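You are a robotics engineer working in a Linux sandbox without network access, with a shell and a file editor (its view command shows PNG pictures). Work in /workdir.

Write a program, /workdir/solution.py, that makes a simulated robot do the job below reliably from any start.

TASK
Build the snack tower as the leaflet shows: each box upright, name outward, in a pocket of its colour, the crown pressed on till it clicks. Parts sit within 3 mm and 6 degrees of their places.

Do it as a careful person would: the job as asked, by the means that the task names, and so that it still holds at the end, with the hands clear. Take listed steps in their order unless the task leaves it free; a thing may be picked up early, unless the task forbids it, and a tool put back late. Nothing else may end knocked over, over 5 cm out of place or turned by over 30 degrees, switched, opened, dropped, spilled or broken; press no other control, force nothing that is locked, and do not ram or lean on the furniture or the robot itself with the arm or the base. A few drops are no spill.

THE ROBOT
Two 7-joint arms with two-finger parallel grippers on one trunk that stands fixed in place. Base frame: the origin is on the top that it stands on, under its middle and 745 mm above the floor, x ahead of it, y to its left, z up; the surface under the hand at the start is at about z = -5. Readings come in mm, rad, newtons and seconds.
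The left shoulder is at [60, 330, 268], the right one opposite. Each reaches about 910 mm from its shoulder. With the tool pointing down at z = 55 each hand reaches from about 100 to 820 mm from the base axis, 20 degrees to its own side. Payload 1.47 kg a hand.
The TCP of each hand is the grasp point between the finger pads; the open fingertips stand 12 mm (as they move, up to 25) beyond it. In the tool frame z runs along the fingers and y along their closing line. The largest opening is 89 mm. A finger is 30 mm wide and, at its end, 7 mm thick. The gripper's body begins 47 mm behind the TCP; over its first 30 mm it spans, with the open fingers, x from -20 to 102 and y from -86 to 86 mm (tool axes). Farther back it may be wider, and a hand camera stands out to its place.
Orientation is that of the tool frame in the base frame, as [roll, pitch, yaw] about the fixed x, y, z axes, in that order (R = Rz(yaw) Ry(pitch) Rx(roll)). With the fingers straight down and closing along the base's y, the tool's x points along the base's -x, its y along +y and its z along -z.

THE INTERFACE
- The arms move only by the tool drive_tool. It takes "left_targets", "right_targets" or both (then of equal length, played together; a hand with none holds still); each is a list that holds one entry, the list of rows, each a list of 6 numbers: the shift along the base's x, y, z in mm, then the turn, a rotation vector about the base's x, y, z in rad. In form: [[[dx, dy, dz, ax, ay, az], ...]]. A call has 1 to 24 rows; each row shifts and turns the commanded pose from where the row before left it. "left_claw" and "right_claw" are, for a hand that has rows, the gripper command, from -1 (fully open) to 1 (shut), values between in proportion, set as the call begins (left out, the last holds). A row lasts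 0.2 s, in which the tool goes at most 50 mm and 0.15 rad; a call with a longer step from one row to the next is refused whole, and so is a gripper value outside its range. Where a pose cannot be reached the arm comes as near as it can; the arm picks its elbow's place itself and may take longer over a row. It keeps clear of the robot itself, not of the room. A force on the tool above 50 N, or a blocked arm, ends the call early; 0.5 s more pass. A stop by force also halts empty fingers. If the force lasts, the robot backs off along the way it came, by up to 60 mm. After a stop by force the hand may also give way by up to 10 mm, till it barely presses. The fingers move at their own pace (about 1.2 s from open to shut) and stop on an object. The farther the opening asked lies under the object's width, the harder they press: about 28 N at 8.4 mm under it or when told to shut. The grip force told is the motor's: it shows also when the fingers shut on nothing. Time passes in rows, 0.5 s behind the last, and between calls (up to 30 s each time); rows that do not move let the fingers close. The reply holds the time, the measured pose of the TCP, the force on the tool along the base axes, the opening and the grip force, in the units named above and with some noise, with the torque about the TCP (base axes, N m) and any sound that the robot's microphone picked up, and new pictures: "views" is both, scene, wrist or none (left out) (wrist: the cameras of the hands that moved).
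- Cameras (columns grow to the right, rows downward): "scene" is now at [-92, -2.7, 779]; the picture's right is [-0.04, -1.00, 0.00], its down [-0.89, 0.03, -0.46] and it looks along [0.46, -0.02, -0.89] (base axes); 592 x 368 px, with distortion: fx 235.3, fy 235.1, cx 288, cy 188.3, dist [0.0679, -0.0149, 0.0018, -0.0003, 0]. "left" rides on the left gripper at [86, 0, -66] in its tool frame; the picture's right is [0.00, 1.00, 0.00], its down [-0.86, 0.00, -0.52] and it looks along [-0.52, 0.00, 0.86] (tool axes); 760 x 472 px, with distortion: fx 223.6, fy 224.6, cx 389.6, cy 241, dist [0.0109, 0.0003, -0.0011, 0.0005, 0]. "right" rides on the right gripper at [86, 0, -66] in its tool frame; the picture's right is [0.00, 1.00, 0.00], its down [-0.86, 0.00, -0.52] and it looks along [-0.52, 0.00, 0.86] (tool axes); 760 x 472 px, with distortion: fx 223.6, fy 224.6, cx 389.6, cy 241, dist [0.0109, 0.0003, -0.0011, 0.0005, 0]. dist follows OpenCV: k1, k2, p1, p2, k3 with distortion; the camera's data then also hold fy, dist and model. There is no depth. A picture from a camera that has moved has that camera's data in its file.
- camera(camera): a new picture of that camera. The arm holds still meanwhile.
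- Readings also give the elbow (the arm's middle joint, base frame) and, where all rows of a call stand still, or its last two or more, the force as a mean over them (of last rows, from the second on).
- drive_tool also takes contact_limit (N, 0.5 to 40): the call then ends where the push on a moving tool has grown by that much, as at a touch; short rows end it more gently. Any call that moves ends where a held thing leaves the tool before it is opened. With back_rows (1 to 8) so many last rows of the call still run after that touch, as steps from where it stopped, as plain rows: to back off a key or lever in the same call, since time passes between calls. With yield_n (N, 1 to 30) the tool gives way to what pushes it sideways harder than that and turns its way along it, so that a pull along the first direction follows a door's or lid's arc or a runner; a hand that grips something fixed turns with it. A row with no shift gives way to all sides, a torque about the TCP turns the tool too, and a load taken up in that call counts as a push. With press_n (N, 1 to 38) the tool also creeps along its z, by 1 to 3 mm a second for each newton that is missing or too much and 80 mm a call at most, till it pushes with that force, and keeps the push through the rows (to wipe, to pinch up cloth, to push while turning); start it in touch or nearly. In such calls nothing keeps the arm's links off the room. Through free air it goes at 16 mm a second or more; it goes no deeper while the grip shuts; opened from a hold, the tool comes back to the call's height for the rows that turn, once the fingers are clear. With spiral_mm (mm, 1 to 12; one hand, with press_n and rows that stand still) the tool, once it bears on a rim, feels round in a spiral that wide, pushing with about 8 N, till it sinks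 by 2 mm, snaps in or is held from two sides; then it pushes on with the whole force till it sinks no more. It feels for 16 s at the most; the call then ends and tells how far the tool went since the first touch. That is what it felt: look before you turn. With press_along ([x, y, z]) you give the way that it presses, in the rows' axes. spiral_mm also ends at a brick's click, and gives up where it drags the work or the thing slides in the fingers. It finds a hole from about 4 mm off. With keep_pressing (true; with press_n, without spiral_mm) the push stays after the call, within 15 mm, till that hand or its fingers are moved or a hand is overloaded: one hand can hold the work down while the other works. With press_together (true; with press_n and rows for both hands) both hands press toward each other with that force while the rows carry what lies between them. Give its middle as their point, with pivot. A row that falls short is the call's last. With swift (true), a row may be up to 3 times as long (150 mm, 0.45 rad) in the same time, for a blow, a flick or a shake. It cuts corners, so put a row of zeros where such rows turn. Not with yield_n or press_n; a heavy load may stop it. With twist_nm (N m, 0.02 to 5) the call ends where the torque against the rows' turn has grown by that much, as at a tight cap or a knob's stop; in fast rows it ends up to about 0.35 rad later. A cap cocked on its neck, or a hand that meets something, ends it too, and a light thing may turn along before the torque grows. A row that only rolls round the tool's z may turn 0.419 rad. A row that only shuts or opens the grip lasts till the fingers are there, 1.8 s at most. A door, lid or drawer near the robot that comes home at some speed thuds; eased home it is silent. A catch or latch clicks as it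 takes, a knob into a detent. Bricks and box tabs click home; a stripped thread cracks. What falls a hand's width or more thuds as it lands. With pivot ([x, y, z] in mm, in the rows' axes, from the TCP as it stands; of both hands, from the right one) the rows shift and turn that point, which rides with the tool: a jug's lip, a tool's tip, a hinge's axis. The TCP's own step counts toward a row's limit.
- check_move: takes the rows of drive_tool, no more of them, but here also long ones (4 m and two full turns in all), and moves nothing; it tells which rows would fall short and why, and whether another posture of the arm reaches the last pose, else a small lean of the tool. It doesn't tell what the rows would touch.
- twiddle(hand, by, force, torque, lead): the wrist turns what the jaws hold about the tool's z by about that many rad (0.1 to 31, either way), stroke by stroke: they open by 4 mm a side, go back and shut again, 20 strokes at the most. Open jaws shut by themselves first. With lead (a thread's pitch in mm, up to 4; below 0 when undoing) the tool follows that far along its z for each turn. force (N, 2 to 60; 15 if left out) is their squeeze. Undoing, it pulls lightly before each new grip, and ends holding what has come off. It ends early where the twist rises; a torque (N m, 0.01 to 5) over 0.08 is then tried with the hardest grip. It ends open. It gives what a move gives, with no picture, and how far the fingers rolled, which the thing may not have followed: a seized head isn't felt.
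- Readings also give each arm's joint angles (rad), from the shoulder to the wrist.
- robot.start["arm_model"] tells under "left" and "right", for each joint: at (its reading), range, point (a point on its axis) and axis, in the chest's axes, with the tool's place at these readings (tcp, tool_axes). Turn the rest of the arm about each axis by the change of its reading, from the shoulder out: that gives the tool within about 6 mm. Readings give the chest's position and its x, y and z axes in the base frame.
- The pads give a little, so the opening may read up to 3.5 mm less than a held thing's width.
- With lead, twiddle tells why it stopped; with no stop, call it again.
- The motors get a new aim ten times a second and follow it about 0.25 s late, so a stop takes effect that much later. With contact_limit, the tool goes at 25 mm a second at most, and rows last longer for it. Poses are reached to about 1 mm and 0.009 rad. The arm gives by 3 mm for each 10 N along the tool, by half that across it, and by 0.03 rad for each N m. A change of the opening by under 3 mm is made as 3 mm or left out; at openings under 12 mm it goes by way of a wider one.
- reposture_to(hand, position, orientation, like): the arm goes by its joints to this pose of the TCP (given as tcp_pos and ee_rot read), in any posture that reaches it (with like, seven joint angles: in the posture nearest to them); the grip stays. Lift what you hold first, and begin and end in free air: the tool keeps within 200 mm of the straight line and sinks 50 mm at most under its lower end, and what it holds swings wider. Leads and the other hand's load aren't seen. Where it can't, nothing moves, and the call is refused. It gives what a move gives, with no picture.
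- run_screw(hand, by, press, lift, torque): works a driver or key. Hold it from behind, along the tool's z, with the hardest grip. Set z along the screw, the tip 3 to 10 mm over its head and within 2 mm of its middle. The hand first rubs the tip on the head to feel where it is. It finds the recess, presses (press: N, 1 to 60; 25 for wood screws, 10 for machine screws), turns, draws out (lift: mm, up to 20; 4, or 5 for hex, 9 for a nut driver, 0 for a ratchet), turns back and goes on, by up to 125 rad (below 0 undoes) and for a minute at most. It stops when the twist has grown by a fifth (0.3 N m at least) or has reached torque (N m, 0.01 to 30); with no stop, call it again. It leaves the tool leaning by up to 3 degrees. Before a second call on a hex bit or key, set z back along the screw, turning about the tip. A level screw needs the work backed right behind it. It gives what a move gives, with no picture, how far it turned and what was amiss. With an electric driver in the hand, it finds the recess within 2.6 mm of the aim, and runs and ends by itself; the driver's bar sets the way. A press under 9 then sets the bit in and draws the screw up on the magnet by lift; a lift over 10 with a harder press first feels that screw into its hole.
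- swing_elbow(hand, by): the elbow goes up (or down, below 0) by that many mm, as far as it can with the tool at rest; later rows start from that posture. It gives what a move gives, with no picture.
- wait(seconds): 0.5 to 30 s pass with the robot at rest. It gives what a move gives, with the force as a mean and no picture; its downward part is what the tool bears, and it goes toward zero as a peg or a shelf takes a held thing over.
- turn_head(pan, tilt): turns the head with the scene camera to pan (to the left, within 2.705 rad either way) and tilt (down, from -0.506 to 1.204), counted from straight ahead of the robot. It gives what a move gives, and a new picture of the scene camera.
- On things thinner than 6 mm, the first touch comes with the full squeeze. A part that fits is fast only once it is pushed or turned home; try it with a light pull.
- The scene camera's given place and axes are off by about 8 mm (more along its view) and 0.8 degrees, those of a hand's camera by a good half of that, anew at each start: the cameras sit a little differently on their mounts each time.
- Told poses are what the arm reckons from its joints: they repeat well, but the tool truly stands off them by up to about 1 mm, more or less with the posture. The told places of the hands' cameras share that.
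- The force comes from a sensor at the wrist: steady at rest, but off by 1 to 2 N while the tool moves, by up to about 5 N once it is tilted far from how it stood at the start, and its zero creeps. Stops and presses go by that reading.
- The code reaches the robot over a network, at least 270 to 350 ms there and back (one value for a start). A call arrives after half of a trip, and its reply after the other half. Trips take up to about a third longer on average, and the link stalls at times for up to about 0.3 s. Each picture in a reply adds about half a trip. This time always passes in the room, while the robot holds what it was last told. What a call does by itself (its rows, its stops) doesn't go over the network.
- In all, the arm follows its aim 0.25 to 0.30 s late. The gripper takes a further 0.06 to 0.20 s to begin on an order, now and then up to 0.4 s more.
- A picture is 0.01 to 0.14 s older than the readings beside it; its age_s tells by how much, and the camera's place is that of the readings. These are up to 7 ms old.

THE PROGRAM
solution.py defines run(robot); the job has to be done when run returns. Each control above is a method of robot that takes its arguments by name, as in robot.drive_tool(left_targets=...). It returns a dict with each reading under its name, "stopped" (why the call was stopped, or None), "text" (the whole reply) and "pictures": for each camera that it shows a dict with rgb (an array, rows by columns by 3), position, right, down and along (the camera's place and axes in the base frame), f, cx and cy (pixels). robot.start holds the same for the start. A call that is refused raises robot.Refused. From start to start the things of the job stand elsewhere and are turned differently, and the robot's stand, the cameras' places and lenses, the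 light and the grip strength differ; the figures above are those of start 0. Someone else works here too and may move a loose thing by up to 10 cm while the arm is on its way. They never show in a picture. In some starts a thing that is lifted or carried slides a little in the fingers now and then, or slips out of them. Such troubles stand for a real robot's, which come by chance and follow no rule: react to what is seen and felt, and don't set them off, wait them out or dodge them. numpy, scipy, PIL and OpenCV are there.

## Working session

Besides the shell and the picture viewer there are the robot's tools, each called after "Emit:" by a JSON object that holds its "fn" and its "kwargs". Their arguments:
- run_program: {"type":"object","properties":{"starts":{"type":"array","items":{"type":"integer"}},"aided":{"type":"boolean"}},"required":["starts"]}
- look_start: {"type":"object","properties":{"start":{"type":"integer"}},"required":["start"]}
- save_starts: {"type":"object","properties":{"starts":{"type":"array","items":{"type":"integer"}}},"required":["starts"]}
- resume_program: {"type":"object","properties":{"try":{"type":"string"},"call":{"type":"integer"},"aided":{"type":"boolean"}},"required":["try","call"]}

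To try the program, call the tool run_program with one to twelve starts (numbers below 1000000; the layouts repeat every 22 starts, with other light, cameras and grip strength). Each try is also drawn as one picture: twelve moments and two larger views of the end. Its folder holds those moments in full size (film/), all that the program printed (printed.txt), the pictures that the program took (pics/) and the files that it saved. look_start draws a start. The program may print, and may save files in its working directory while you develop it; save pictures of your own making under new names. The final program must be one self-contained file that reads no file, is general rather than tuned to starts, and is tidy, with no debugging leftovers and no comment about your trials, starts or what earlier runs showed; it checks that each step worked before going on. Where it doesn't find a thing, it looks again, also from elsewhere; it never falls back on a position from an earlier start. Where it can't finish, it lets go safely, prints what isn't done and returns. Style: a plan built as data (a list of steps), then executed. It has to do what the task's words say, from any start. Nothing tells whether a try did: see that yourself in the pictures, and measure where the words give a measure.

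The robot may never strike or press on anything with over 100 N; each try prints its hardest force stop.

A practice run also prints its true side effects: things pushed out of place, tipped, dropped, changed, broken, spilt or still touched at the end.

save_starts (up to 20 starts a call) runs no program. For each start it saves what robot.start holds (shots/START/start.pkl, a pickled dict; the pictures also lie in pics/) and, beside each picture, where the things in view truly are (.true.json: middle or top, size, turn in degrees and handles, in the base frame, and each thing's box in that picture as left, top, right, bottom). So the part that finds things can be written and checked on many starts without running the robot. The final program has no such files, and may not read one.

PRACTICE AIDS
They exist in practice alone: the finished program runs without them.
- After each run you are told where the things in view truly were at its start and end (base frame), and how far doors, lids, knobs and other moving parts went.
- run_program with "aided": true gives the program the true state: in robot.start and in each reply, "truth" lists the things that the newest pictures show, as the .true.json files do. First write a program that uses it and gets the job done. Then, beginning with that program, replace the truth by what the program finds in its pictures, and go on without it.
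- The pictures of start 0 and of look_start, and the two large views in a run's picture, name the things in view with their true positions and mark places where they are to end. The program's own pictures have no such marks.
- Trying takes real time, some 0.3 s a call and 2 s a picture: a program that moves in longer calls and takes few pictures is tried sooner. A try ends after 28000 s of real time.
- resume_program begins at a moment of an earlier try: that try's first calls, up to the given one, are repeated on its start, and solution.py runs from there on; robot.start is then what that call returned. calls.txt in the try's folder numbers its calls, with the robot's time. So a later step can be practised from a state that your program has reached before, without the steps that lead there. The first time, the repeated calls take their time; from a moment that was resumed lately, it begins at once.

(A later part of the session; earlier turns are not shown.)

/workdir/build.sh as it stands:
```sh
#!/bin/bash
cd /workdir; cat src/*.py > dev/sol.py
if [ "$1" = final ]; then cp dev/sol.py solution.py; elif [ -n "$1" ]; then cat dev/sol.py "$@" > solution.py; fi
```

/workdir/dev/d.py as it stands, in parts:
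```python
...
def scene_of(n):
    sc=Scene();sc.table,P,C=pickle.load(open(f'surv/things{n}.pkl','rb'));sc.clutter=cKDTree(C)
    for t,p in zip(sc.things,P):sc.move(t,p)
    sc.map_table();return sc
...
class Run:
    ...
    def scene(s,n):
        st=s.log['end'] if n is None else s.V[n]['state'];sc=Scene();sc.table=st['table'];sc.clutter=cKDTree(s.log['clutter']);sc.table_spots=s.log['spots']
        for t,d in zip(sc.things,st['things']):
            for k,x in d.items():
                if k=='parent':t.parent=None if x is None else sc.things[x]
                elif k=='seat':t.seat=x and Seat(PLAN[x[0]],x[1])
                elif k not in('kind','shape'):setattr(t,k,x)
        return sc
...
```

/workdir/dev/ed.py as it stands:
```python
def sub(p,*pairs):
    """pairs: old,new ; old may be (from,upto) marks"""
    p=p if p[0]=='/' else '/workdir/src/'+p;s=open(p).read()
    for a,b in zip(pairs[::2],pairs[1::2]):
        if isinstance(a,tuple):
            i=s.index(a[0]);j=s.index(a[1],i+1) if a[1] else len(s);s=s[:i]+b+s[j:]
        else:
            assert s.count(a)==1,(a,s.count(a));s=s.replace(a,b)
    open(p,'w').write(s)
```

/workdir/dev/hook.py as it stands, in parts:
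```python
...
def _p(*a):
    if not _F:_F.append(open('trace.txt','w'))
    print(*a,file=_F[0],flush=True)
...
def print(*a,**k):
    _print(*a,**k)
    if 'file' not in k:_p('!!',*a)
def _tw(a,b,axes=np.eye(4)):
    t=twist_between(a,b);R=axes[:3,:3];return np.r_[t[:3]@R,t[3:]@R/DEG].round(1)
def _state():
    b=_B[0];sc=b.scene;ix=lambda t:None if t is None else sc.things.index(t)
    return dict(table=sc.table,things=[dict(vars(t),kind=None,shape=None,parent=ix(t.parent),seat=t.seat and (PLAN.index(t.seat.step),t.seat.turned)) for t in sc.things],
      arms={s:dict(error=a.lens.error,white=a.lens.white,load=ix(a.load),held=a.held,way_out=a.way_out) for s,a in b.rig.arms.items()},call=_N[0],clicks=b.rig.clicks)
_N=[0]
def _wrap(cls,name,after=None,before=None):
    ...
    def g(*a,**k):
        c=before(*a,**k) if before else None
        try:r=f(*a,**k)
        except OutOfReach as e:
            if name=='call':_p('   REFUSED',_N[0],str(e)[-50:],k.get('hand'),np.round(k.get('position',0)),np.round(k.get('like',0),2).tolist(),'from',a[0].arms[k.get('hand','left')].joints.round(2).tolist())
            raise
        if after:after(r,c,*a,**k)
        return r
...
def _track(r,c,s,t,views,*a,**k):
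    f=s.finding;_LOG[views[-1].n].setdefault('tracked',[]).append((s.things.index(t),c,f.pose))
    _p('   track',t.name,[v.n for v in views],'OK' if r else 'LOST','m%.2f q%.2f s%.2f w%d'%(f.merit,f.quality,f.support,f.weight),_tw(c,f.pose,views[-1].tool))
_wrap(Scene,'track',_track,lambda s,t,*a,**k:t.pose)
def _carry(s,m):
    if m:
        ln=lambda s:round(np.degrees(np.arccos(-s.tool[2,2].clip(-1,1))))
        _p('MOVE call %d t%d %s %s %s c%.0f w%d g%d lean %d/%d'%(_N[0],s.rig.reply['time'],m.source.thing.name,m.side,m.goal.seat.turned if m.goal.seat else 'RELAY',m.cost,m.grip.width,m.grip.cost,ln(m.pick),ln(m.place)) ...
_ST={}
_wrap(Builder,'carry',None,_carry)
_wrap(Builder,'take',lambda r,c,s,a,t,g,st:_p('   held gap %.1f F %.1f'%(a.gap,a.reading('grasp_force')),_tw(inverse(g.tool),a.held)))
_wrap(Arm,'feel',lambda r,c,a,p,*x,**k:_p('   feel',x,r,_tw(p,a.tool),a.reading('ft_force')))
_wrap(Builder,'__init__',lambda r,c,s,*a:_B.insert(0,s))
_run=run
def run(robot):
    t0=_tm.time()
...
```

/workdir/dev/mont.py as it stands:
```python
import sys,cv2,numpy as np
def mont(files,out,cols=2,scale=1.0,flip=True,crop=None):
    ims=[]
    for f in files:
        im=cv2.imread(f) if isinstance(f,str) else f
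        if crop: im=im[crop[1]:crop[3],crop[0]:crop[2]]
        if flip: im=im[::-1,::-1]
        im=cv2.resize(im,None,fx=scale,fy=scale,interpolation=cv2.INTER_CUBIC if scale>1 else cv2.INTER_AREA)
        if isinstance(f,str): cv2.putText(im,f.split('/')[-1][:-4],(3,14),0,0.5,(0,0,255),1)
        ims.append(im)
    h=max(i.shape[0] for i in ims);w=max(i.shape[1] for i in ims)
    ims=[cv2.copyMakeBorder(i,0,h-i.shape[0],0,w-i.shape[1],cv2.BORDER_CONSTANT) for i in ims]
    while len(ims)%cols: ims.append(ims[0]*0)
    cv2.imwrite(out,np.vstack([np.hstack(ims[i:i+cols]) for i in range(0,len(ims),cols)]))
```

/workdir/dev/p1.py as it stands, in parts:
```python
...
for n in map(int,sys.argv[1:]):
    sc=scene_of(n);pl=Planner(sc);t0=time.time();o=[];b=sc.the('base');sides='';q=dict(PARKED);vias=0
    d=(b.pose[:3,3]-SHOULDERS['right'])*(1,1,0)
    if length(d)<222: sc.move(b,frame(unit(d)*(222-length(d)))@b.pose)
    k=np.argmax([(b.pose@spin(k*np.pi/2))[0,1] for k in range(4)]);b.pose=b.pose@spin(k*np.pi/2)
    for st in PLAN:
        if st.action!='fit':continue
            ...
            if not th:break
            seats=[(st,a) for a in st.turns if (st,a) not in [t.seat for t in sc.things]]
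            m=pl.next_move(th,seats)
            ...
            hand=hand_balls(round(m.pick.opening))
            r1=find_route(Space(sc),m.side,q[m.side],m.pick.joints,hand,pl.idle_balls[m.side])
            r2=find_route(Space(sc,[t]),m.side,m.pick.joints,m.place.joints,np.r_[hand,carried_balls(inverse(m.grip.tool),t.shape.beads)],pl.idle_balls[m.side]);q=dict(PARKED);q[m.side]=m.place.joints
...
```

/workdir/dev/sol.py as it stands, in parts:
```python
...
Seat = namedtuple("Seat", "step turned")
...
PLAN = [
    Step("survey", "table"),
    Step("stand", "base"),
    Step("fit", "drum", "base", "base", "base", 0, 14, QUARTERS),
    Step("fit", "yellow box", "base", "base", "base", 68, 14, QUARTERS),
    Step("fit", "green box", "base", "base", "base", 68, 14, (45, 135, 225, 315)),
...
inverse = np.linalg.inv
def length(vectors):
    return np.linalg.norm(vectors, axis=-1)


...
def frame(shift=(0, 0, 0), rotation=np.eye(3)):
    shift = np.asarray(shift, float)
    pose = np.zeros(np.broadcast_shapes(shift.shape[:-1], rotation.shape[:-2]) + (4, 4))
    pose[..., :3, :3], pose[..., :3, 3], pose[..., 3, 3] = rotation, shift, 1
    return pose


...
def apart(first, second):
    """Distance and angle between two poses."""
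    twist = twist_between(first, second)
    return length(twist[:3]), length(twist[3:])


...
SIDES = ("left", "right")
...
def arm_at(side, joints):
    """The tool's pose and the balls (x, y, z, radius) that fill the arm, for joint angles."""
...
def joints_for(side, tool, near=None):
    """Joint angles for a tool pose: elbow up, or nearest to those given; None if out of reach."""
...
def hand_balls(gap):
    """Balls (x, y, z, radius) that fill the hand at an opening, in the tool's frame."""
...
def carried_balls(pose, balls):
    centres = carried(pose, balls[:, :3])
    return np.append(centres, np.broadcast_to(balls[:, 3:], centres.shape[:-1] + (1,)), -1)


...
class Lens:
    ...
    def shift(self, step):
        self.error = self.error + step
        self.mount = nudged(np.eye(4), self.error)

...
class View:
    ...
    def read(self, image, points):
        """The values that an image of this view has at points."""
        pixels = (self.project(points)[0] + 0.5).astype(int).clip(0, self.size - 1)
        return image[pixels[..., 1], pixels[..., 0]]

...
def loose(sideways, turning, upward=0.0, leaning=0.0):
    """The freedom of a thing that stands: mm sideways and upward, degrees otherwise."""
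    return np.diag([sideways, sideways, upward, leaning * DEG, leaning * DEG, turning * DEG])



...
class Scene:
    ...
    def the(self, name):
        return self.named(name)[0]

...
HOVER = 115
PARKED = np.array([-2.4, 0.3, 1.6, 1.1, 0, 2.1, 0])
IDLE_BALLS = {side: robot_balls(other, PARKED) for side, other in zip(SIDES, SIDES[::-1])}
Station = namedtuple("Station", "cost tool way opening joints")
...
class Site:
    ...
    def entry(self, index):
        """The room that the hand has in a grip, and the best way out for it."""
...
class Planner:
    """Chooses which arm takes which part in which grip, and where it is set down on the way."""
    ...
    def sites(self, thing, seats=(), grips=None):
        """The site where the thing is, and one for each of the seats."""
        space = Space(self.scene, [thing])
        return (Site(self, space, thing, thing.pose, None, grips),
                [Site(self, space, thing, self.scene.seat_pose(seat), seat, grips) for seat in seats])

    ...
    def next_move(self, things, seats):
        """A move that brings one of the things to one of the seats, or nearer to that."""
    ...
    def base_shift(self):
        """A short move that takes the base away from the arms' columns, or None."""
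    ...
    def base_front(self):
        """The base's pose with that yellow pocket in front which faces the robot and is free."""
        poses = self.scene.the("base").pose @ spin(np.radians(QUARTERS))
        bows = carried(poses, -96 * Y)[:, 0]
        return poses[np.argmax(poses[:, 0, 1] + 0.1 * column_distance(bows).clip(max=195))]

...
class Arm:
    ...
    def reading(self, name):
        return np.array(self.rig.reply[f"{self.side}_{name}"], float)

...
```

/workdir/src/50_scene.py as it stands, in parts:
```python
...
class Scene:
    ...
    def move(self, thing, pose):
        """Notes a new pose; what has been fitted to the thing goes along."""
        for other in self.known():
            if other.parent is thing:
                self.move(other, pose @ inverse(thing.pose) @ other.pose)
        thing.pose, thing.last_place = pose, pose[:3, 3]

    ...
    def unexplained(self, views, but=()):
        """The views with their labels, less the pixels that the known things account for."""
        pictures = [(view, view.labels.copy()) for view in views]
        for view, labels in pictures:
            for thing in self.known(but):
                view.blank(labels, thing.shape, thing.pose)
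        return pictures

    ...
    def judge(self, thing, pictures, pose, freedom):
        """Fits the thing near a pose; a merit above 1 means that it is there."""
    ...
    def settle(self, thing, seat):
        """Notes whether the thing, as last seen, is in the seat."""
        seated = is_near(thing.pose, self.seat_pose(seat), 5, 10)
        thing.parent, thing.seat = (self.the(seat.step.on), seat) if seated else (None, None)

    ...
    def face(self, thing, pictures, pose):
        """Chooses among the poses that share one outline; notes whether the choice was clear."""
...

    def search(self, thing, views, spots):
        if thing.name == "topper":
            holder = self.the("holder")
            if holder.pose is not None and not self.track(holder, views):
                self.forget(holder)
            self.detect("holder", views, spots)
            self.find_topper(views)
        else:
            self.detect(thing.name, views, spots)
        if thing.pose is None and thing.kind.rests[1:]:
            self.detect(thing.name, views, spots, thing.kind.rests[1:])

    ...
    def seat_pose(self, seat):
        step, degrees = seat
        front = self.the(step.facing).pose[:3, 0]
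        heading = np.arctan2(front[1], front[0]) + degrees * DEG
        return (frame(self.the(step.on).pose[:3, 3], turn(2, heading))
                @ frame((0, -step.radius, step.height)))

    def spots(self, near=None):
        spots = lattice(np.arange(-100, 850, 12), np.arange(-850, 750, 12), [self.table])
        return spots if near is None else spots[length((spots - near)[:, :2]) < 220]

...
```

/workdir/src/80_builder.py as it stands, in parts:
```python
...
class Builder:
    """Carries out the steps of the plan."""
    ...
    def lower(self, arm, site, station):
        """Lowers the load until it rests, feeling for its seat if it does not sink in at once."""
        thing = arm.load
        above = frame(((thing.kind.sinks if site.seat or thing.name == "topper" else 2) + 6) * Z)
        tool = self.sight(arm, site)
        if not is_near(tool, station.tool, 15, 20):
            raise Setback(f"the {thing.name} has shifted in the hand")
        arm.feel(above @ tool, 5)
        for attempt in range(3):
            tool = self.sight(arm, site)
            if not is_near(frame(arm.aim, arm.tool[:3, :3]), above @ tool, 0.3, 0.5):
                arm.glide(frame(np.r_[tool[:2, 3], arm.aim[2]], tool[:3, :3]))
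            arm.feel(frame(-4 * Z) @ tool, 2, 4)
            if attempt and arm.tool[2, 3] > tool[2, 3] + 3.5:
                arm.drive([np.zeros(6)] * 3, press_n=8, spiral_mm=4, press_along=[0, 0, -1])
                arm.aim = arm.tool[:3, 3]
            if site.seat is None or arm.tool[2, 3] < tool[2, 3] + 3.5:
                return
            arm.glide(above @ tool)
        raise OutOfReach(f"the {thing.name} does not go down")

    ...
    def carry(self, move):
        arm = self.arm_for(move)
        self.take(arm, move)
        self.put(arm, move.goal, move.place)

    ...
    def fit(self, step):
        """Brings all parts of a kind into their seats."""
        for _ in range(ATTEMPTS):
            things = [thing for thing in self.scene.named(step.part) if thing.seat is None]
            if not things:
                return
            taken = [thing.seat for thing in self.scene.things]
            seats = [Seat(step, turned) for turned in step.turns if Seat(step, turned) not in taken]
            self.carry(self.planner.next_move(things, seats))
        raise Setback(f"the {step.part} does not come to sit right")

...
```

```bash
cd /workdir/dev && cat > /tmp/e.py <<'E'
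import sys;sys.path.insert(0,'/workdir/dev')
from ed import sub
s=open('/workdir/src/80_builder.py').read().replace('tool[2, 3] + 3.5','tool[2, 3] + 4.5');open('/workdir/src/80_builder.py','w').write(s)
sub('50_scene.py',
'''    def search(self, thing, views, spots):
        if thing.name == "topper":
''','''    def free_seats(self, step):
        taken = [thing.seat for thing in self.things]
        return [Seat(step, turned) for turned in step.turns if Seat(step, turned) not in taken]

    def find_in_seats(self, thing, views):
        pictures, tower = self.unexplained(views), [part.name for part in self.tower()]
        for step in PLAN:
            for seat in self.free_seats(step) if step.part == thing.name and step.on in tower else ():
                finding = self.judge(thing, pictures, self.seat_pose(seat), loose(1.5, 3, 1.5))
                if finding.merit > 1.1 and finding.weight > 60 and finding.quality > 0.3:
                    self.move(thing, self.face(thing, pictures, finding.pose))
                    return self.settle(thing, seat)

    def search(self, thing, views, spots):
        """Looks for a lost thing in its seats, then standing and lying at any of the spots."""
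        self.find_in_seats(thing, views)
        if thing.pose is None and thing.name == "topper":
''')
sub('80_builder.py','''            taken = [thing.seat for thing in self.scene.things]
            seats = [Seat(step, turned) for turned in step.turns if Seat(step, turned) not in taken]
            self.carry(self.planner.next_move(things, seats))
''','''            self.carry(self.planner.next_move(things, self.scene.free_seats(step)))
''')
sub('/workdir/dev/hook.py',
'clicks=b.rig.clicks','done=len(b.done)',
"            if name=='call':_p('   REFUSED'","            if name=='call':_N[0]-=1;_p('   REFUSED'",
"f=s.finding;_LOG","f=max(_J,key=lambda f:f.merit) if r and np.allclose(_J[-1].pose,t.pose) else _J[0];_LOG",
"[v.n for v in views],'OK' if r else 'LOST','m%.2f q%.2f s%.2f w%d'%(f.merit,f.quality,f.support,f.weight),_tw(c,f.pose,views[-1].tool))",
"[v.n for v in views],'OK' if r else 'LOST','m%.2f q%.2f s%.2f w%d n%d'%(f.merit,f.quality,f.support,f.weight,f.count),_tw(c,t.pose if r else f.pose,views[-1].tool),*(['off',_tw(s.seat_pose(t.seat),t.pose,s.seat_pose(t.seat))] if t.seat else []))",
"    _p('   track'","    if len(views)<8 or not r:_p('   track'",
"lambda s,t,*a,**k:t.pose)","lambda s,t,*a,**k:(_J.clear(),t.pose)[1])\n_J=[]\n_wrap(Scene,'judge',lambda r,*a,**k:_J.append(r))",
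"def _carry(s,m):","def _carry(s,m,*a):",
"_wrap(Builder,'carry',None,_carry)","_wrap(Builder,'carry',None,_carry);_wrap(Builder,'slide',None,_carry)",
"lambda r,c,s,a,t,g,st:_p('   held gap %.1f F %.1f'%(a.gap,a.reading('grasp_force')),_tw(inverse(g.tool),a.held)))","lambda r,c,s,a,m:_p('   held gap %.1f F %.1f'%(a.gap,a.reading('grasp_force')),_tw(inverse(m.grip.tool),a.held)))",
"_run=run\n",'''_do=Builder.do
def _do2(b,step):
    R=globals().get('RESUME')
    if R:
        L=_pk.loads(R[0]);st=L['states'][R[1]]
        if not b.done:
            sc=b.scene;sc.table=st['table'];sc.clutter=cKDTree(L['clutter']);sc.table_spots=L['spots'];_N[0]=R[1]
            for t,d in zip(sc.things,st['things']):
                for k,x in d.items():
                    if k=='parent':t.parent=None if x is None else sc.things[x]
                    elif k=='seat':t.seat=x and Seat(PLAN[x[0]],x[1])
                    elif k not in('kind','shape'):setattr(t,k,x)
            for s,a in b.rig.arms.items():a.lens.shift(st['arms'][s]['error']);a.lens.white=st['arms'][s]['white']
        if len(b.done)<st['done']:b.done.append(step);return True
    _p('STEP call %d t%d'%(_N[0],b.rig.reply['time']),step.action,step.part);_ST[_N[0]]=_state()
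    return _do(b,step)
Builder.do=_do2
_run=run
''')
sub('/workdir/dev/p1.py',"seats=[(st,a) for a in st.turns if (st,a) not in [t.seat for t in sc.things]]","seats=sc.free_seats(st)")
s=open('/workdir/dev/p1.py').read().replace('dict(PARKED)','dict.fromkeys(SIDES,PARKED)').replace('pl.idle_balls','IDLE_BALLS');open('/workdir/dev/p1.py','w').write(s)
E
python3 /tmp/e.py; ../build.sh dev/hook.py; export OMP_NUM_THREADS=1; (python3 p1.py 0 1 2 3 4 5 6 7 8 9 10 > /tmp/o1 2>&1 & python3 p1.py 11 12 13 14 15 16 17 18 19 20 21 > /tmp/o2 2>&1; wait); cat /tmp/o1 /tmp/o2 | cut -c1-420
```

```text
Still running in the background as job /tmp/bash_jobs.1000/48f7300c5ce7 (pid 4215).
```

```bash
cat /tmp/o1 /tmp/o2 | cut -c1-420
```

```text
0 18 lrrrlrrlrlrlrrlrll 2 NOROUTE yellow box 1 | yellow  l c16 w18 g3 lean 30/30 room 15/15 | purple  l c25 w42 g2 lean 15/15 room 21/2
1 147 rrrrrrrrrrrrrrllrrr 3 FAIL large hoop [ 151. -615.] | purple  r RELAY c0 w18 g0 lean 0/0 room 22/30 | purple  l RELAY c3 w18 g0 lean 0/0 room 30/30 | small h r c16 w40 g3 lean 15/15 room 21/4
2 31 rrrrrrrlrrrrrrrrrrr 2 green b r c15 w18 g0 lean 30/30 room 30/4 | large h r RELAY c9 w52 g3 lean 30/30 room 19/30 | large h r c16 w52 g3 lean 15/15 room 30/5
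3 49 rlrlrlrlrrlrlrrllrrl 4 large h r RELAY c10 w4 g8 lean 0/0 room 20/20 | purple  l RELAY c9 w42 g2 lean 15/15 room 6/30
4 55 rrrrlrrlrrrrrllrrl 4 yellow  l c17 w18 g3 lean 30/30 room 13/15 | green b r c15 w18 g0 lean 30/30 room 30/4 | FAIL large hoop [ 286. -556.] | purple  l RELAY c11 w18 g3 lean 30/30 room 12/30
5 63 rrrrrrrrlrrrrrrrrrr 2 green b l RELAY c3 w42 g1 lean 15/15 room 30/30 | large h r c18 w52 g3 lean 15/15 room 30/5 | purple  r c20 w42 g2 lean 45/45 room 27/5 | small h r c17 w40 g3 lean 15/15 room 30/4
6 61 rlrllrrlrrlrlrlrrrrl 3 large h r RELAY c4 w52 g3 lean 15/15 room 30/29 | purple  l c17 w42 g2 lean 0/0 room 4/6 | purple  r RELAY c1 w18 g0 lean 15/15 room 21/30 | small h r c14 w40 g3 lean 15/15 room 30/4
7 58 rrrrlrrrrrrrrlrrr 3 green b l RELAY c8 w18 g3 lean 15/15 room 13/10 | FAIL yellow box [  40. -251.] | FAIL large hoop [  96. -615.] | purple  r c15 w42 g2 lean 30/30 room 30/4 | purple  l c16 w42 g2 lean 30/30 room 30/4 | small h r c32 w40 g3 lean 30/30 room 30/2 | crown r c16 w38 g0 lean 30/30 room 11/9
8 26 lllrlllrlrlrlllrrrl 4 large h r RELAY c11 w4 g8 lean 0/0 room 20/20 | purple  r c16 w42 g2 lean 15/15 room 8/5 | NOROUTE small hoop 0 | small h r c14 w40 g3 lean 15/15 room 30/8 | NOROUTE crown 1
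11 9 rlrllrllrlrlrrlrll 2 purple  l c22 w42 g2 lean 30/30 room 16/4
12 77 rrlrrrlrlrrrrlrrrl 1 yellow  r c25 w18 g0 lean 45/45 room 12/14 | green b l RELAY c3 w42 g1 lean 15/15 room 13/30 | FAIL large hoop [ 279. -515.] | purple  r c18 w42 g2 lean 45/45 room 30/5 | NOROUTE small hoop 0 | NOROUTE crown 1
13 20 lrllrrrrlllrllrlrll 5 large h l RELAY c11 w4 g8 lean 0/0 room 20/20
14 64 rrlrlrlrrrlrlllrrl 1 green b r c17 w18 g0 lean 30/30 room 30/4 | FAIL large hoop [ 217. -527.] | purple  l RELAY c7 w42 g2 lean 15/15 room 7/19 | purple  l c20 w42 g2 lean 15/15 room 30/2
15 11 lrrrrlrrrrrllrrrrl 1 
16 51 lrlrlrlrlrlrlllrlrrl 4 large h r RELAY c9 w4 g8 lean 0/0 room 20/20 | purple  l c24 w42 g2 lean 15/15 room 6/2 | purple  r RELAY c4 w18 g0 lean 0/0 room 14/30
17 63 rrrlllrrrrrrrrlrrrl 2 yellow  l RELAY c2 w42 g1 lean 15/15 room 30/30 | green b r RELAY c1 w42 g1 lean 0/0 room 25/30 | FAIL large hoop [ 411. -529.] | small h r c18 w40 g3 lean 15/15 room 30/4
18 34 lllrllrlllrlrlllrrlrl 2 green b l RELAY c6 w42 g2 lean 15/15 room 8/30 | large h r RELAY c14 w4 g8 lean 15/15 room 11/11 | small h r RELAY c1 w40 g0 lean 0/0 room 30/30 | crown r c15 w38 g0 lean 30/30 room 11/7
19 11 lrrlrlrlllrrlrlrrl 0 purple  l c20 w42 g2 lean 30/30 room 6/4
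20 15 lrlrrllrllrlrrrll 5 NOROUTE green box 1 | FAIL purple box [ 53. 429.]
21 10 lrlllrlrrlrllrlrll 2 purple  l c25 w42 g2 lean 0/0 room 3/6
```

```bash
kill -- -$(cat /tmp/bash_jobs.1000/48f7300c5ce7/pid); cd /workdir/dev; cat > /tmp/a.py <<'E'
import sys;sys.path.insert(0,'/workdir/dev')
from d import *
def own(s,q,g):
    T,b=arm_at(s,q);h=np.r_[carried_balls(T,hand_balls(round(g))),b[-2:]];D=length(h[:,None,:3]-b[:3,:3])-h[:,None,3]-b[:3,3];return D.min(0).round(),D.argmin(0)-len(h)
for q in ([-0.68,-1.46,0.73,2.85,0.52,1.84,-0.92],[-0.61,-1.49,0.69,2.84,0.7,1.98,0.01]):print('refused',own('left',np.array(q),60))
for n in (0,1,2,3,5,6):
    r=Run(f'016_start{n}')
    for i,l in enumerate(r.V):
        q=joints_for(l['side'],l['tool'])
        if q is not None and own(l['side'],q,l['gap'])[0].min()<20 and l['by']=='take' or q is not None and own(l['side'],q,l['gap'])[0].min()<10:print(n,i,l['side'],l['tool'][:3,3].round(),round(l['gap']),*own(l['side'],q,l['gap']))
sc=scene_of(1);pl=Planner(sc);sc.move(sc.the('base'),pl.base_front());t=sc.the('large hoop');st=[s for s in PLAN if s.part=='large hoop'][0]
src,(g,)=pl.sites(t,sc.free_seats(st))
for S in (src,g):
  for i in range(2):
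    T=S.tools[i];q=joints_for('right',T);print(T[:3,3],S.entry(i),q)
    if q is not None:h=joints_for('right',frame(HOVER*Z)@T,q);print(own('right',q,60),h is not None and own('right',h,60))
E
OMP_NUM_THREADS=1 python3 /tmp/a.py
```

```text
refused (array([-22.,  62., 149.]), array([-6, -6, -6]))
refused (array([-20.,  55., 137.]), array([-26,  -6,  -6]))
0 57 left [172. 229. 104.] 40 [ 19. 104. 190.] [-5 -5 -9]
[ 244.62 -592.68   35.29] (30, array([0., 0., 1.])) [-0.96 -0.06 -0.    2.78 -0.    0.42 -1.19]
(array([198., 208., 237.]), array([-2, -2, -2])) (array([182., 230., 260.]), array([-27,  -9,  -2]))
[ 244.62 -592.68   35.29] (30, array([0., 0., 1.])) [-0.96 -0.06  0.    2.78  0.    0.42  1.95]
(array([198., 208., 237.]), array([-2, -2, -2])) (array([182., 230., 260.]), array([-48,  -7,  -2]))
[ 319.94 -274.43   65.29] (np.float64(16.8455161373188), array([0., 0., 1.])) [ 0.21 -0.38 -0.    2.95 -0.    0.57 -1.37]
(array([147., 172., 215.]), array([-2, -2, -2])) (array([122., 182., 244.]), array([-27, -27,  -2]))
[ 319.94 -274.43   65.29] (np.float64(16.8455161373188), array([0., 0., 1.])) [ 0.21 -0.38  0.    2.95  0.    0.57  1.77]
(array([147., 172., 215.]), array([-2, -2, -2])) (array([122., 182., 244.]), array([-48, -48,  -2]))
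```

```bash
cd /workdir/dev; python3 - <<'E'
from ed import sub
sub('/workdir/dev/p1.py',("    d=(b.pose","    for st in PLAN"),"""    m=pl.base_shift()
    if m:o.append('SHIFT %d'%apart(b.pose,m.goal.pose)[0]);sc.move(b,m.goal.pose)
    sc.move(b,pl.base_front())
""")
E
export OMP_NUM_THREADS=1; nohup python3 p1.py 1 2 3 4 5 6 7 8 9 10 > /tmp/o1 2>&1 &
export OMP_NUM_THREADS=1; nohup python3 p1.py 0 12 13 14 15 16 17 18 19 20 21 > /tmp/o2 2>&1 &
sleep 1; echo started
```

```text
started
```

Emit:
{"fn": "run_program", "kwargs": {"starts": [0,1,3,6,11,15], "aided": true}}

```text
start 0: the program ran to its end; ended at 462 s after 190 calls; force stops 0; side effects: none; picture: runs/018_start0/film.png
truly, at the start (base frame, mm): tower base middle [293.0, 7.0, 10.0], turned -77.0 degrees; tower drum middle [428.0, 194.0, 43.0], turned 77.0 degrees; upper tier middle [506.0, -117.0, 36.0], turned -77.0 degrees; wafer snack box middle [213.0, 163.0, 33.0], turned -170.0 degrees; cracker snack box middle [269.0, 173.0, 33.0], turned 111.0 degrees; wafer snack box middle [126.0, 27.0, 33.0], turned -55.0 degrees; cracker snack box middle [169.0, 228.0, 33.0], turned 25.0 degrees; wafer snack box middle [179.0, 298.0, 33.0], turned -112.0 degrees; cracker snack box middle [369.0, 402.0, 33.0], turned 99.0 degrees; wafer snack box middle [459.0, 1.0, 33.0], turned -64.0 degrees; cracker snack box middle [110.0, 81.0, 33.0], turned 32.0 degrees; coconut snack box middle [69.0, 198.0, 26.0], turned -138.0 degrees; coconut snack box middle [253.0, 347.0, 26.0], turned -79.0 degrees; coconut snack box middle [424.0, 342.0, 26.0], turned -135.0 degrees; coconut snack box middle [256.0, 233.0, 26.0], turned 179.0 degrees; large ribbon hoop middle [336.0,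 -205.0, 14.0], turned -77.0 degrees
truly, at the end (base frame, mm): tower base middle [293.0, 7.0, 10.0], turned -77.0 degrees; tower drum middle [293.0, 7.0, 57.0], turned 103.0 degrees; upper tier middle [506.0, -117.0, 36.0], turned -77.0 degrees; wafer snack box middle [309.0, -59.0, 47.0], turned 13.0 degrees; cracker snack box middle [269.0, 173.0, 33.0], turned 111.0 degrees; wafer snack box middle [359.0, 23.0, 47.0], turned 103.0 degrees; cracker snack box middle [169.0, 228.0, 33.0], turned 25.0 degrees; wafer snack box middle [182.0, 298.0, 33.0], turned -113.0 degrees; cracker snack box middle [369.0, 402.0, 33.0], turned 99.0 degrees; wafer snack box middle [227.0, -9.0, 47.0], turned -77.0 degrees; cracker snack box middle [110.0, 81.0, 33.0], turned 32.0 degrees; coconut snack box middle [69.0, 198.0, 26.0], turned -138.0 degrees; coconut snack box middle [253.0, 347.0, 26.0], turned -79.0 degrees; coconut snack box middle [424.0, 342.0, 26.0], turned -135.0 degrees; coconut snack box middle [256.0, 233.0, 26.0], turned 179.0 degrees; large ribbon hoop middle [336.0, -205.0, 14.0], turned -77.0 degrees
fit yellow box: there is no clear way for the left arm
fit yellow box: left hand would fall short: row 2, 3, 4 (row 2: the arm would meet the robot's body; short by 10.0 mm and 0.0 rad; no clear posture reaches the last pose from here)
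fit yellow box: left hand would fall short: row 2, 3, 4 (row 2: the arm would meet the robot's body; short by 8.0 mm and 0.0 rad; no clear posture reaches the last pose from here)
fit yellow box: there is no clear way for the left arm
fit yellow box: there is no clear way for the left arm
fit yellow box: there is no clear way for the left arm
fit yellow box: there is no clear way for the left arm
fit yellow box: left hand would fall short: row 2, 3, 4 (row 2: the arm would meet the robot's body; short by 4.0 mm and 0.0 rad; no clear posture reaches the last pose from here; it does with the tool turned by [-0.244, 0.105, 0.0] rad about the base axes)
fit yellow box: there is no clear way for the left arm
fit yellow box: there is no clear way for the left arm
fit yellow box: there is no clear way for the left arm
fit yellow box: there is no clear way for the left arm
Not done: fit yellow box, fit green box, inspect base, fit large hoop, centre large hoop, fit tier, fit purple box, inspect tier, fit small hoop, centre small hoop, fit crown, press crown, fit topper, inspect tier
END real 538 cpu 98 sim 461 calls 190 pics 54

start 1: the program ran to its end; ended at 1491 s after 680 calls; force stops 0; side effects: none; picture: runs/018_start1/film.png
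truly, at the start (base frame, mm): tower base middle [321.0, -371.0, 9.0], turned -89.0 degrees; tower drum middle [500.0, 43.0, 41.0], turned 19.0 degrees; upper tier middle [507.0, -568.0, 35.0], turned -83.0 degrees; wafer snack box middle [374.0, -224.0, 31.0], turned 47.0 degrees; cracker snack box middle [283.0, -79.0, 31.0], turned 32.0 degrees; wafer snack box middle [333.0, -146.0, 31.0], turned 179.0 degrees; cracker snack box middle [312.0, -201.0, 31.0], turned -24.0 degrees; wafer snack box middle [485.0, -248.0, 31.0], turned -102.0 degrees; cracker snack box middle [193.0, -134.0, 31.0], turned -124.0 degrees; wafer snack box middle [551.0, -365.0, 31.0], turned 1.0 degrees; cracker snack box middle [500.0, -33.0, 31.0], turned 175.0 degrees; coconut snack box middle [270.0, -19.0, 25.0], turned 118.0 degrees; coconut snack box middle [225.0, -241.0, 25.0], turned -22.0 degrees; coconut snack box middle [457.0, -184.0, 25.0], turned 46.0 degrees; coconut snack box middle [368.0, -91.0, 25.0], turned -135.0 degrees; large ribbon hoop middle [157.0, -613.0, 13.0], turned 109.0 degrees
truly, at the end (base frame, mm): tower base middle [321.0, -371.0, 9.0], turned -89.0 degrees; upper tier middle [321.0, -371.0, 128.0], turned 89.0 degrees; wafer snack box middle [321.0, -438.0, 45.0], turned 0.0 degrees; cracker snack box middle [368.0, -322.0, 45.0], turned 136.0 degrees; wafer snack box middle [320.0, -303.0, 45.0], turned -180.0 degrees; cracker snack box middle [274.0, -419.0, 45.0], turned -45.0 degrees; wafer snack box middle [389.0, -370.0, 45.0], turned 90.0 degrees; cracker snack box middle [273.0, -323.0, 45.0], turned -135.0 degrees; wafer snack box middle [253.0, -371.0, 45.0], turned -89.0 degrees; cracker snack box middle [369.0, -419.0,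 45.0], turned 45.0 degrees; coconut snack box middle [321.0, -335.0, 123.0], turned 179.0 degrees; coconut snack box middle [284.0, -371.0, 123.0], turned -91.0 degrees; coconut snack box middle [320.0, -408.0, 123.0], turned -1.0 degrees; coconut snack box middle [488.0, -453.0, 25.0], turned 0.0 degrees; large ribbon hoop middle [299.0, -118.0, 13.0], turned 44.0 degrees; small ribbon hoop middle [321.0, -368.0, 120.0], turned -179.0 degrees
centre large hoop: a green box is out of its seat
centre large hoop: a green box is out of its seat
centre large hoop: a part is no longer where it was
centre large hoop: a part is no longer where it was
centre large hoop: a green box is out of its seat
centre large hoop: a green box is out of its seat
fit purple box: the tier is no longer where it was
centre small hoop: a green box is out of its seat
centre small hoop: the large hoop stands otherwise than it did
centre small hoop: the purple box stands otherwise than it did
centre small hoop: the large hoop stands otherwise than it did
centre small hoop: no hand can get at the part
centre small hoop: no hand can get at the part
centre small hoop: no hand can get at the part
centre small hoop: no hand can get at the part
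centre small hoop: no hand can get at the part
centre small hoop: no hand can get at the part
centre small hoop: no hand can get at the part
centre small hoop: no hand can get at the part
Not done: centre small hoop, fit crown, press crown, fit topper, inspect tier
END real 1412 cpu 135 sim 1491 calls 680 pics 194

start 3: the program ran to its end; ended at 2256 s after 1176 calls; force stops 0; side effects: none; picture: runs/018_start3/film.png
truly, at the start (base frame, mm): tower base middle [273.0, -114.0, 6.0], turned -100.0 degrees; tower drum middle [448.0, -119.0, 38.0], turned -143.0 degrees; upper tier middle [486.0, -310.0, 31.0], turned -90.0 degrees; wafer snack box middle [346.0, 82.0, 28.0], turned -92.0 degrees; cracker snack box middle [236.0, 95.0, 28.0], turned 113.0 degrees; wafer snack box middle [277.0, 162.0, 28.0], turned -61.0 degrees; cracker snack box middle [492.0, 213.0, 28.0], turned 101.0 degrees; wafer snack box middle [345.0, 169.0, 28.0], turned -45.0 degrees; cracker snack box middle [294.0, 34.0, 28.0], turned -31.0 degrees; wafer snack box middle [411.0, -194.0, 28.0], turned -90.0 degrees; cracker snack box middle [479.0, -5.0, 28.0], turned 58.0 degrees; coconut snack box middle [315.0, 263.0, 21.0], turned -154.0 degrees; coconut snack box middle [179.0, 131.0, 21.0], turned 164.0 degrees; coconut snack box middle [242.0, 263.0, 21.0], turned 30.0 degrees; coconut snack box middle [431.0, 197.0, 21.0], turned -99.0 degrees; large ribbon hoop middle [260.0, -328.0, 9.0], turned -93.0 degrees
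truly, at the end (base frame, mm): tower base middle [273.0, -114.0, 6.0], turned -100.0 degrees; tower drum middle [273.0, -114.0, 52.0], turned 170.0 degrees; upper tier middle [273.0, -114.0, 124.0], turned -99.0 degrees; wafer snack box middle [261.0, -182.0, 42.0], turned -10.0 degrees; cracker snack box middle [311.0, -169.0, 42.0], turned 35.0 degrees; wafer snack box middle [339.0, -126.0, 42.0], turned 80.0 degrees; cracker snack box middle [216.0, -153.0, 42.0], turned -55.0 degrees; wafer snack box middle [205.0, -103.0, 42.0], turned -100.0 degrees; cracker snack box middle [328.0, -76.0, 42.0], turned 125.0 degrees; wafer snack box middle [285.0, -48.0, 42.0], turned 170.0 degrees; cracker snack box middle [234.0, -58.0, 42.0], turned -146.0 degrees; coconut snack box middle [315.0, 263.0, 21.0], turned -154.0 degrees; coconut snack box middle [309.0, -120.0, 119.0], turned 80.0 degrees; coconut snack box middle [242.0, 266.0, 21.0], turned 30.0 degrees; coconut snack box middle [236.0, -108.0, 119.0], turned -99.0 degrees; large ribbon hoop middle [200.0, 105.0, 9.0], turned 0.0 degrees
fit large hoop: the large hoop stands otherwise than it did
fit purple box: the tier is no longer where it was
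fit purple box: a yellow box is out of its seat
fit purple box: the large hoop slipped out of the hand
fit purple box: the yellow box does not come to sit right
fit purple box: the yellow box does not come to sit right
fit purple box: the large hoop stands otherwise than it did
fit purple box: the large hoop stands otherwise than it did
fit purple box: the large hoop stands otherwise than it did
fit purple box: the large hoop stands otherwise than it did
fit purple box: the large hoop slipped out of the hand
fit purple box: the large hoop stands otherwise than it did
fit purple box: the large hoop stands otherwise than it did
Not done: fit purple box, inspect tier, fit small hoop, centre small hoop, fit crown, press crown, fit topper, inspect tier
END real 2042 cpu 155 sim 2255 calls 1176 pics 308

start 6: the program ran to its end; ended at 1129 s after 476 calls; force stops 0; side effects: none; picture: runs/018_start6/film.png
truly, at the start (base frame, mm): tower base middle [326.0, -225.0, 14.0], turned -85.0 degrees; tower drum middle [426.0, -63.0, 47.0], turned 81.0 degrees; upper tier middle [383.0, -398.0, 40.0], turned -175.0 degrees; wafer snack box middle [189.0, -174.0, 36.0], turned 164.0 degrees; cracker snack box middle [474.0, 122.0, 36.0], turned 84.0 degrees; wafer snack box middle [181.0, -232.0, 36.0], turned 16.0 degrees; cracker snack box middle [490.0, -300.0, 36.0], turned 59.0 degrees; wafer snack box middle [113.0, -175.0, 36.0], turned 45.0 degrees; cracker snack box middle [342.0, -73.0, 36.0], turned 26.0 degrees; wafer snack box middle [250.0, -49.0, 36.0], turned 36.0 degrees; cracker snack box middle [472.0, -217.0, 36.0], turned 27.0 degrees; coconut snack box middle [110.0, -16.0, 30.0], turned 167.0 degrees; coconut snack box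 middle [206.0, 72.0, 30.0], turned 48.0 degrees; coconut snack box middle [367.0, 118.0, 30.0], turned -179.0 degrees; coconut snack box middle [333.0, 2.0, 30.0], turned -134.0 degrees; large ribbon hoop middle [212.0, -446.0, 18.0], turned 3.0 degrees
truly, at the end (base frame, mm): tower base middle [326.0, -225.0, 14.0], turned -85.0 degrees; tower drum middle [326.0, -225.0, 61.0], turned 5.0 degrees; upper tier middle [327.0, -225.0, 133.0], turned -175.0 degrees; wafer snack box middle [331.0, -293.0, 50.0], turned 5.0 degrees; cracker snack box middle [274.0, -181.0, 50.0], turned -132.0 degrees; wafer snack box middle [259.0, -230.0, 50.0], turned -85.0 degrees; cracker snack box middle [378.0, -268.0, 50.0], turned 49.0 degrees; wafer snack box middle [321.0, -157.0, 50.0], turned -175.0 degrees; cracker snack box middle [370.0, -173.0, 50.0], turned 139.0 degrees; wafer snack box middle [393.0, -219.0, 50.0], turned 95.0 degrees; cracker snack box middle [283.0, -277.0, 50.0], turned -40.0 degrees; coconut snack box middle [363.0, -221.0, 128.0], turned 95.0 degrees; coconut snack box middle [330.0, -261.0, 128.0], turned 5.0 degrees; coconut snack box middle [290.0, -228.0, 128.0], turned -85.0 degrees; coconut snack box middle [323.0, -188.0, 128.0], turned -175.0 degrees; large ribbon hoop middle [320.0, -224.0, 48.0], turned -85.0 degrees
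fit drum: a part is no longer where it was
inspect tier: a green box is out of its seat
inspect tier: no hand can get at the part
inspect tier: no hand can get at the part
inspect tier: no hand can get at the part
inspect tier: no hand can get at the part
inspect tier: no hand can get at the part
inspect tier: no hand can get at the part
inspect tier: no hand can get at the part
inspect tier: no hand can get at the part
inspect tier: no hand can get at the part
inspect tier: no hand can get at the part
inspect tier: no hand can get at the part
Not done: inspect tier, fit small hoop, centre small hoop, fit crown, press crown, fit topper, inspect tier
END real 1112 cpu 131 sim 1128 calls 476 pics 125

start 11: the program ran to its end; ended at 1207 s after 550 calls; force stops 0; side effects: none; picture: runs/018_start11/film.png
truly, at the start (base frame, mm): tower base middle [334.0, -9.0, 14.0], turned -79.0 degrees; tower drum middle [274.0, 124.0, 46.0], turned 104.0 degrees; upper tier middle [525.0, -149.0, 39.0], turned -76.0 degrees; wafer snack box middle [300.0, 213.0, 36.0], turned -39.0 degrees; cracker snack box middle [66.0, 110.0, 36.0], turned 37.0 degrees; wafer snack box middle [345.0, 351.0, 36.0], turned -156.0 degrees; cracker snack box middle [203.0, -95.0, 36.0], turned 101.0 degrees; wafer snack box middle [515.0, 29.0, 36.0], turned 69.0 degrees; cracker snack box middle [161.0, 10.0, 36.0], turned -88.0 degrees; wafer snack box middle [303.0, 283.0, 36.0], turned 35.0 degrees; cracker snack box middle [382.0, 443.0, 36.0], turned 123.0 degrees; coconut snack box middle [225.0, 241.0, 29.0], turned 16.0 degrees; coconut snack box middle [365.0, 139.0, 29.0], turned -65.0 degrees; coconut snack box middle [228.0, 369.0, 29.0], turned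 34.0 degrees; coconut snack box middle [249.0, 193.0, 29.0], turned 115.0 degrees; large ribbon hoop middle [337.0, -221.0, 17.0], turned -83.0 degrees
truly, at the end (base frame, mm): tower base middle [334.0, -9.0, 14.0], turned -79.0 degrees; tower drum middle [334.0, -9.0, 60.0], turned 101.0 degrees; upper tier middle [335.0, -9.0, 132.0], turned -79.0 degrees; wafer snack box middle [347.0, -76.0, 50.0], turned 11.0 degrees; cracker snack box middle [278.0, 29.0, 50.0], turned -124.0 degrees; wafer snack box middle [323.0, 58.0, 50.0], turned -169.0 degrees; cracker snack box middle [390.0, -48.0, 50.0], turned 56.0 degrees; wafer snack box middle [267.0, -22.0, 50.0], turned -79.0 degrees; cracker snack box middle [296.0, -65.0, 50.0], turned -35.0 degrees; wafer snack box middle [401.0, 3.0, 50.0], turned 101.0 degrees; cracker snack box middle [373.0, 46.0, 50.0], turned 146.0 degrees; coconut snack box middle [371.0, -2.0, 127.0], turned 101.0 degrees; coconut snack box middle [299.0, -16.0, 127.0], turned -79.0 degrees; coconut snack box middle [328.0, 27.0, 127.0], turned -169.0 degrees; coconut snack box middle [342.0, -45.0, 127.0], turned 11.0 degrees; large ribbon hoop middle [329.0, -10.0, 47.0], turned -79.0 degrees
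fit yellow box: the yellow box slipped out of the hand
fit green box: the green box slipped out of the hand
centre small hoop: a green box is out of its seat
centre small hoop: the small hoop stands otherwise than it did
centre small hoop: a part is no longer where it was
centre small hoop: the small hoop stands otherwise than it did
centre small hoop: the small hoop stands otherwise than it did
centre small hoop: the small hoop stands otherwise than it did
centre small hoop: the small hoop stands otherwise than it did
centre small hoop: the small hoop stands otherwise than it did
centre small hoop: the small hoop stands otherwise than it did
centre small hoop: a part is no longer where it was
centre small hoop: the small hoop stands otherwise than it did
centre small hoop: a part is no longer where it was
Not done: centre small hoop, fit crown, press crown, fit topper, inspect tier
END real 1114 cpu 93 sim 1207 calls 550 pics 147

start 15: the program ran to its end; ended at 995 s after 425 calls; force stops 0; side effects: none; picture: runs/018_start15/film.png
truly, at the start (base frame, mm): tower base middle [329.0, -87.0, 6.0], turned -78.0 degrees; tower drum middle [498.0, 59.0, 39.0], turned -72.0 degrees; upper tier middle [520.0, -247.0, 32.0], turned -84.0 degrees; wafer snack box middle [401.0, -221.0, 28.0], turned 163.0 degrees; cracker snack box middle [426.0, 288.0, 28.0], turned 119.0 degrees; wafer snack box middle [309.0, 87.0, 28.0], turned 122.0 degrees; cracker snack box middle [267.0, 181.0, 28.0], turned 68.0 degrees; wafer snack box middle [522.0, -20.0, 28.0], turned 7.0 degrees; cracker snack box middle [76.0, 182.0, 28.0], turned -15.0 degrees; wafer snack box middle [474.0, -95.0, 28.0], turned -171.0 degrees; cracker snack box middle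 [545.0, -94.0, 28.0], turned 54.0 degrees; coconut snack box middle [315.0, 224.0, 22.0], turned -62.0 degrees; coconut snack box middle [129.0, 40.0, 22.0], turned 135.0 degrees; coconut snack box middle [388.0, 152.0, 22.0], turned -134.0 degrees; coconut snack box middle [397.0, 66.0, 22.0], turned 157.0 degrees; large ribbon hoop middle [230.0, -329.0, 10.0], turned 94.0 degrees
truly, at the end (base frame, mm): tower base middle [329.0, -87.0, 6.0], turned -78.0 degrees; tower drum middle [329.0, -87.0, 53.0], turned -80.0 degrees; upper tier middle [328.0, -86.0, 125.0], turned 100.0 degrees; wafer snack box middle [343.0, -153.0, 42.0], turned 11.0 degrees; cracker snack box middle [292.0, -143.0, 42.0], turned -33.0 degrees; wafer snack box middle [314.0, -20.0, 42.0], turned -168.0 degrees; cracker snack box middle [272.0, -49.0, 42.0], turned -123.0 degrees; wafer snack box middle [262.0, -100.0, 42.0], turned -79.0 degrees; cracker snack box middle [385.0, -125.0, 42.0], turned 57.0 degrees; wafer snack box middle [395.0, -72.0, 42.0], turned 102.0 degrees; cracker snack box middle [366.0, -30.0, 42.0], turned 146.0 degrees; coconut snack box middle [323.0, -50.0, 120.0], turned -170.0 degrees; coconut snack box middle [364.0, -80.0, 120.0], turned 99.0 degrees; coconut snack box middle [292.0, -92.0, 120.0], turned -80.0 degrees; coconut snack box middle [335.0, -123.0, 120.0], turned 10.0 degrees; large ribbon hoop middle [322.0, -87.0, 40.0], turned -80.0 degrees
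inspect tier: a yellow box is out of its seat
inspect tier: the large hoop slipped out of the hand
inspect tier: no hand can get at the part
inspect tier: no hand can get at the part
inspect tier: no hand can get at the part
inspect tier: no hand can get at the part
inspect tier: no hand can get at the part
inspect tier: no hand can get at the part
inspect tier: no hand can get at the part
inspect tier: no hand can get at the part
inspect tier: no hand can get at the part
inspect tier: no hand can get at the part
Not done: inspect tier, fit small hoop, centre small hoop, fit crown, press crown, fit topper, inspect tier
END real 953 cpu 89 sim 994 calls 425 pics 115
```

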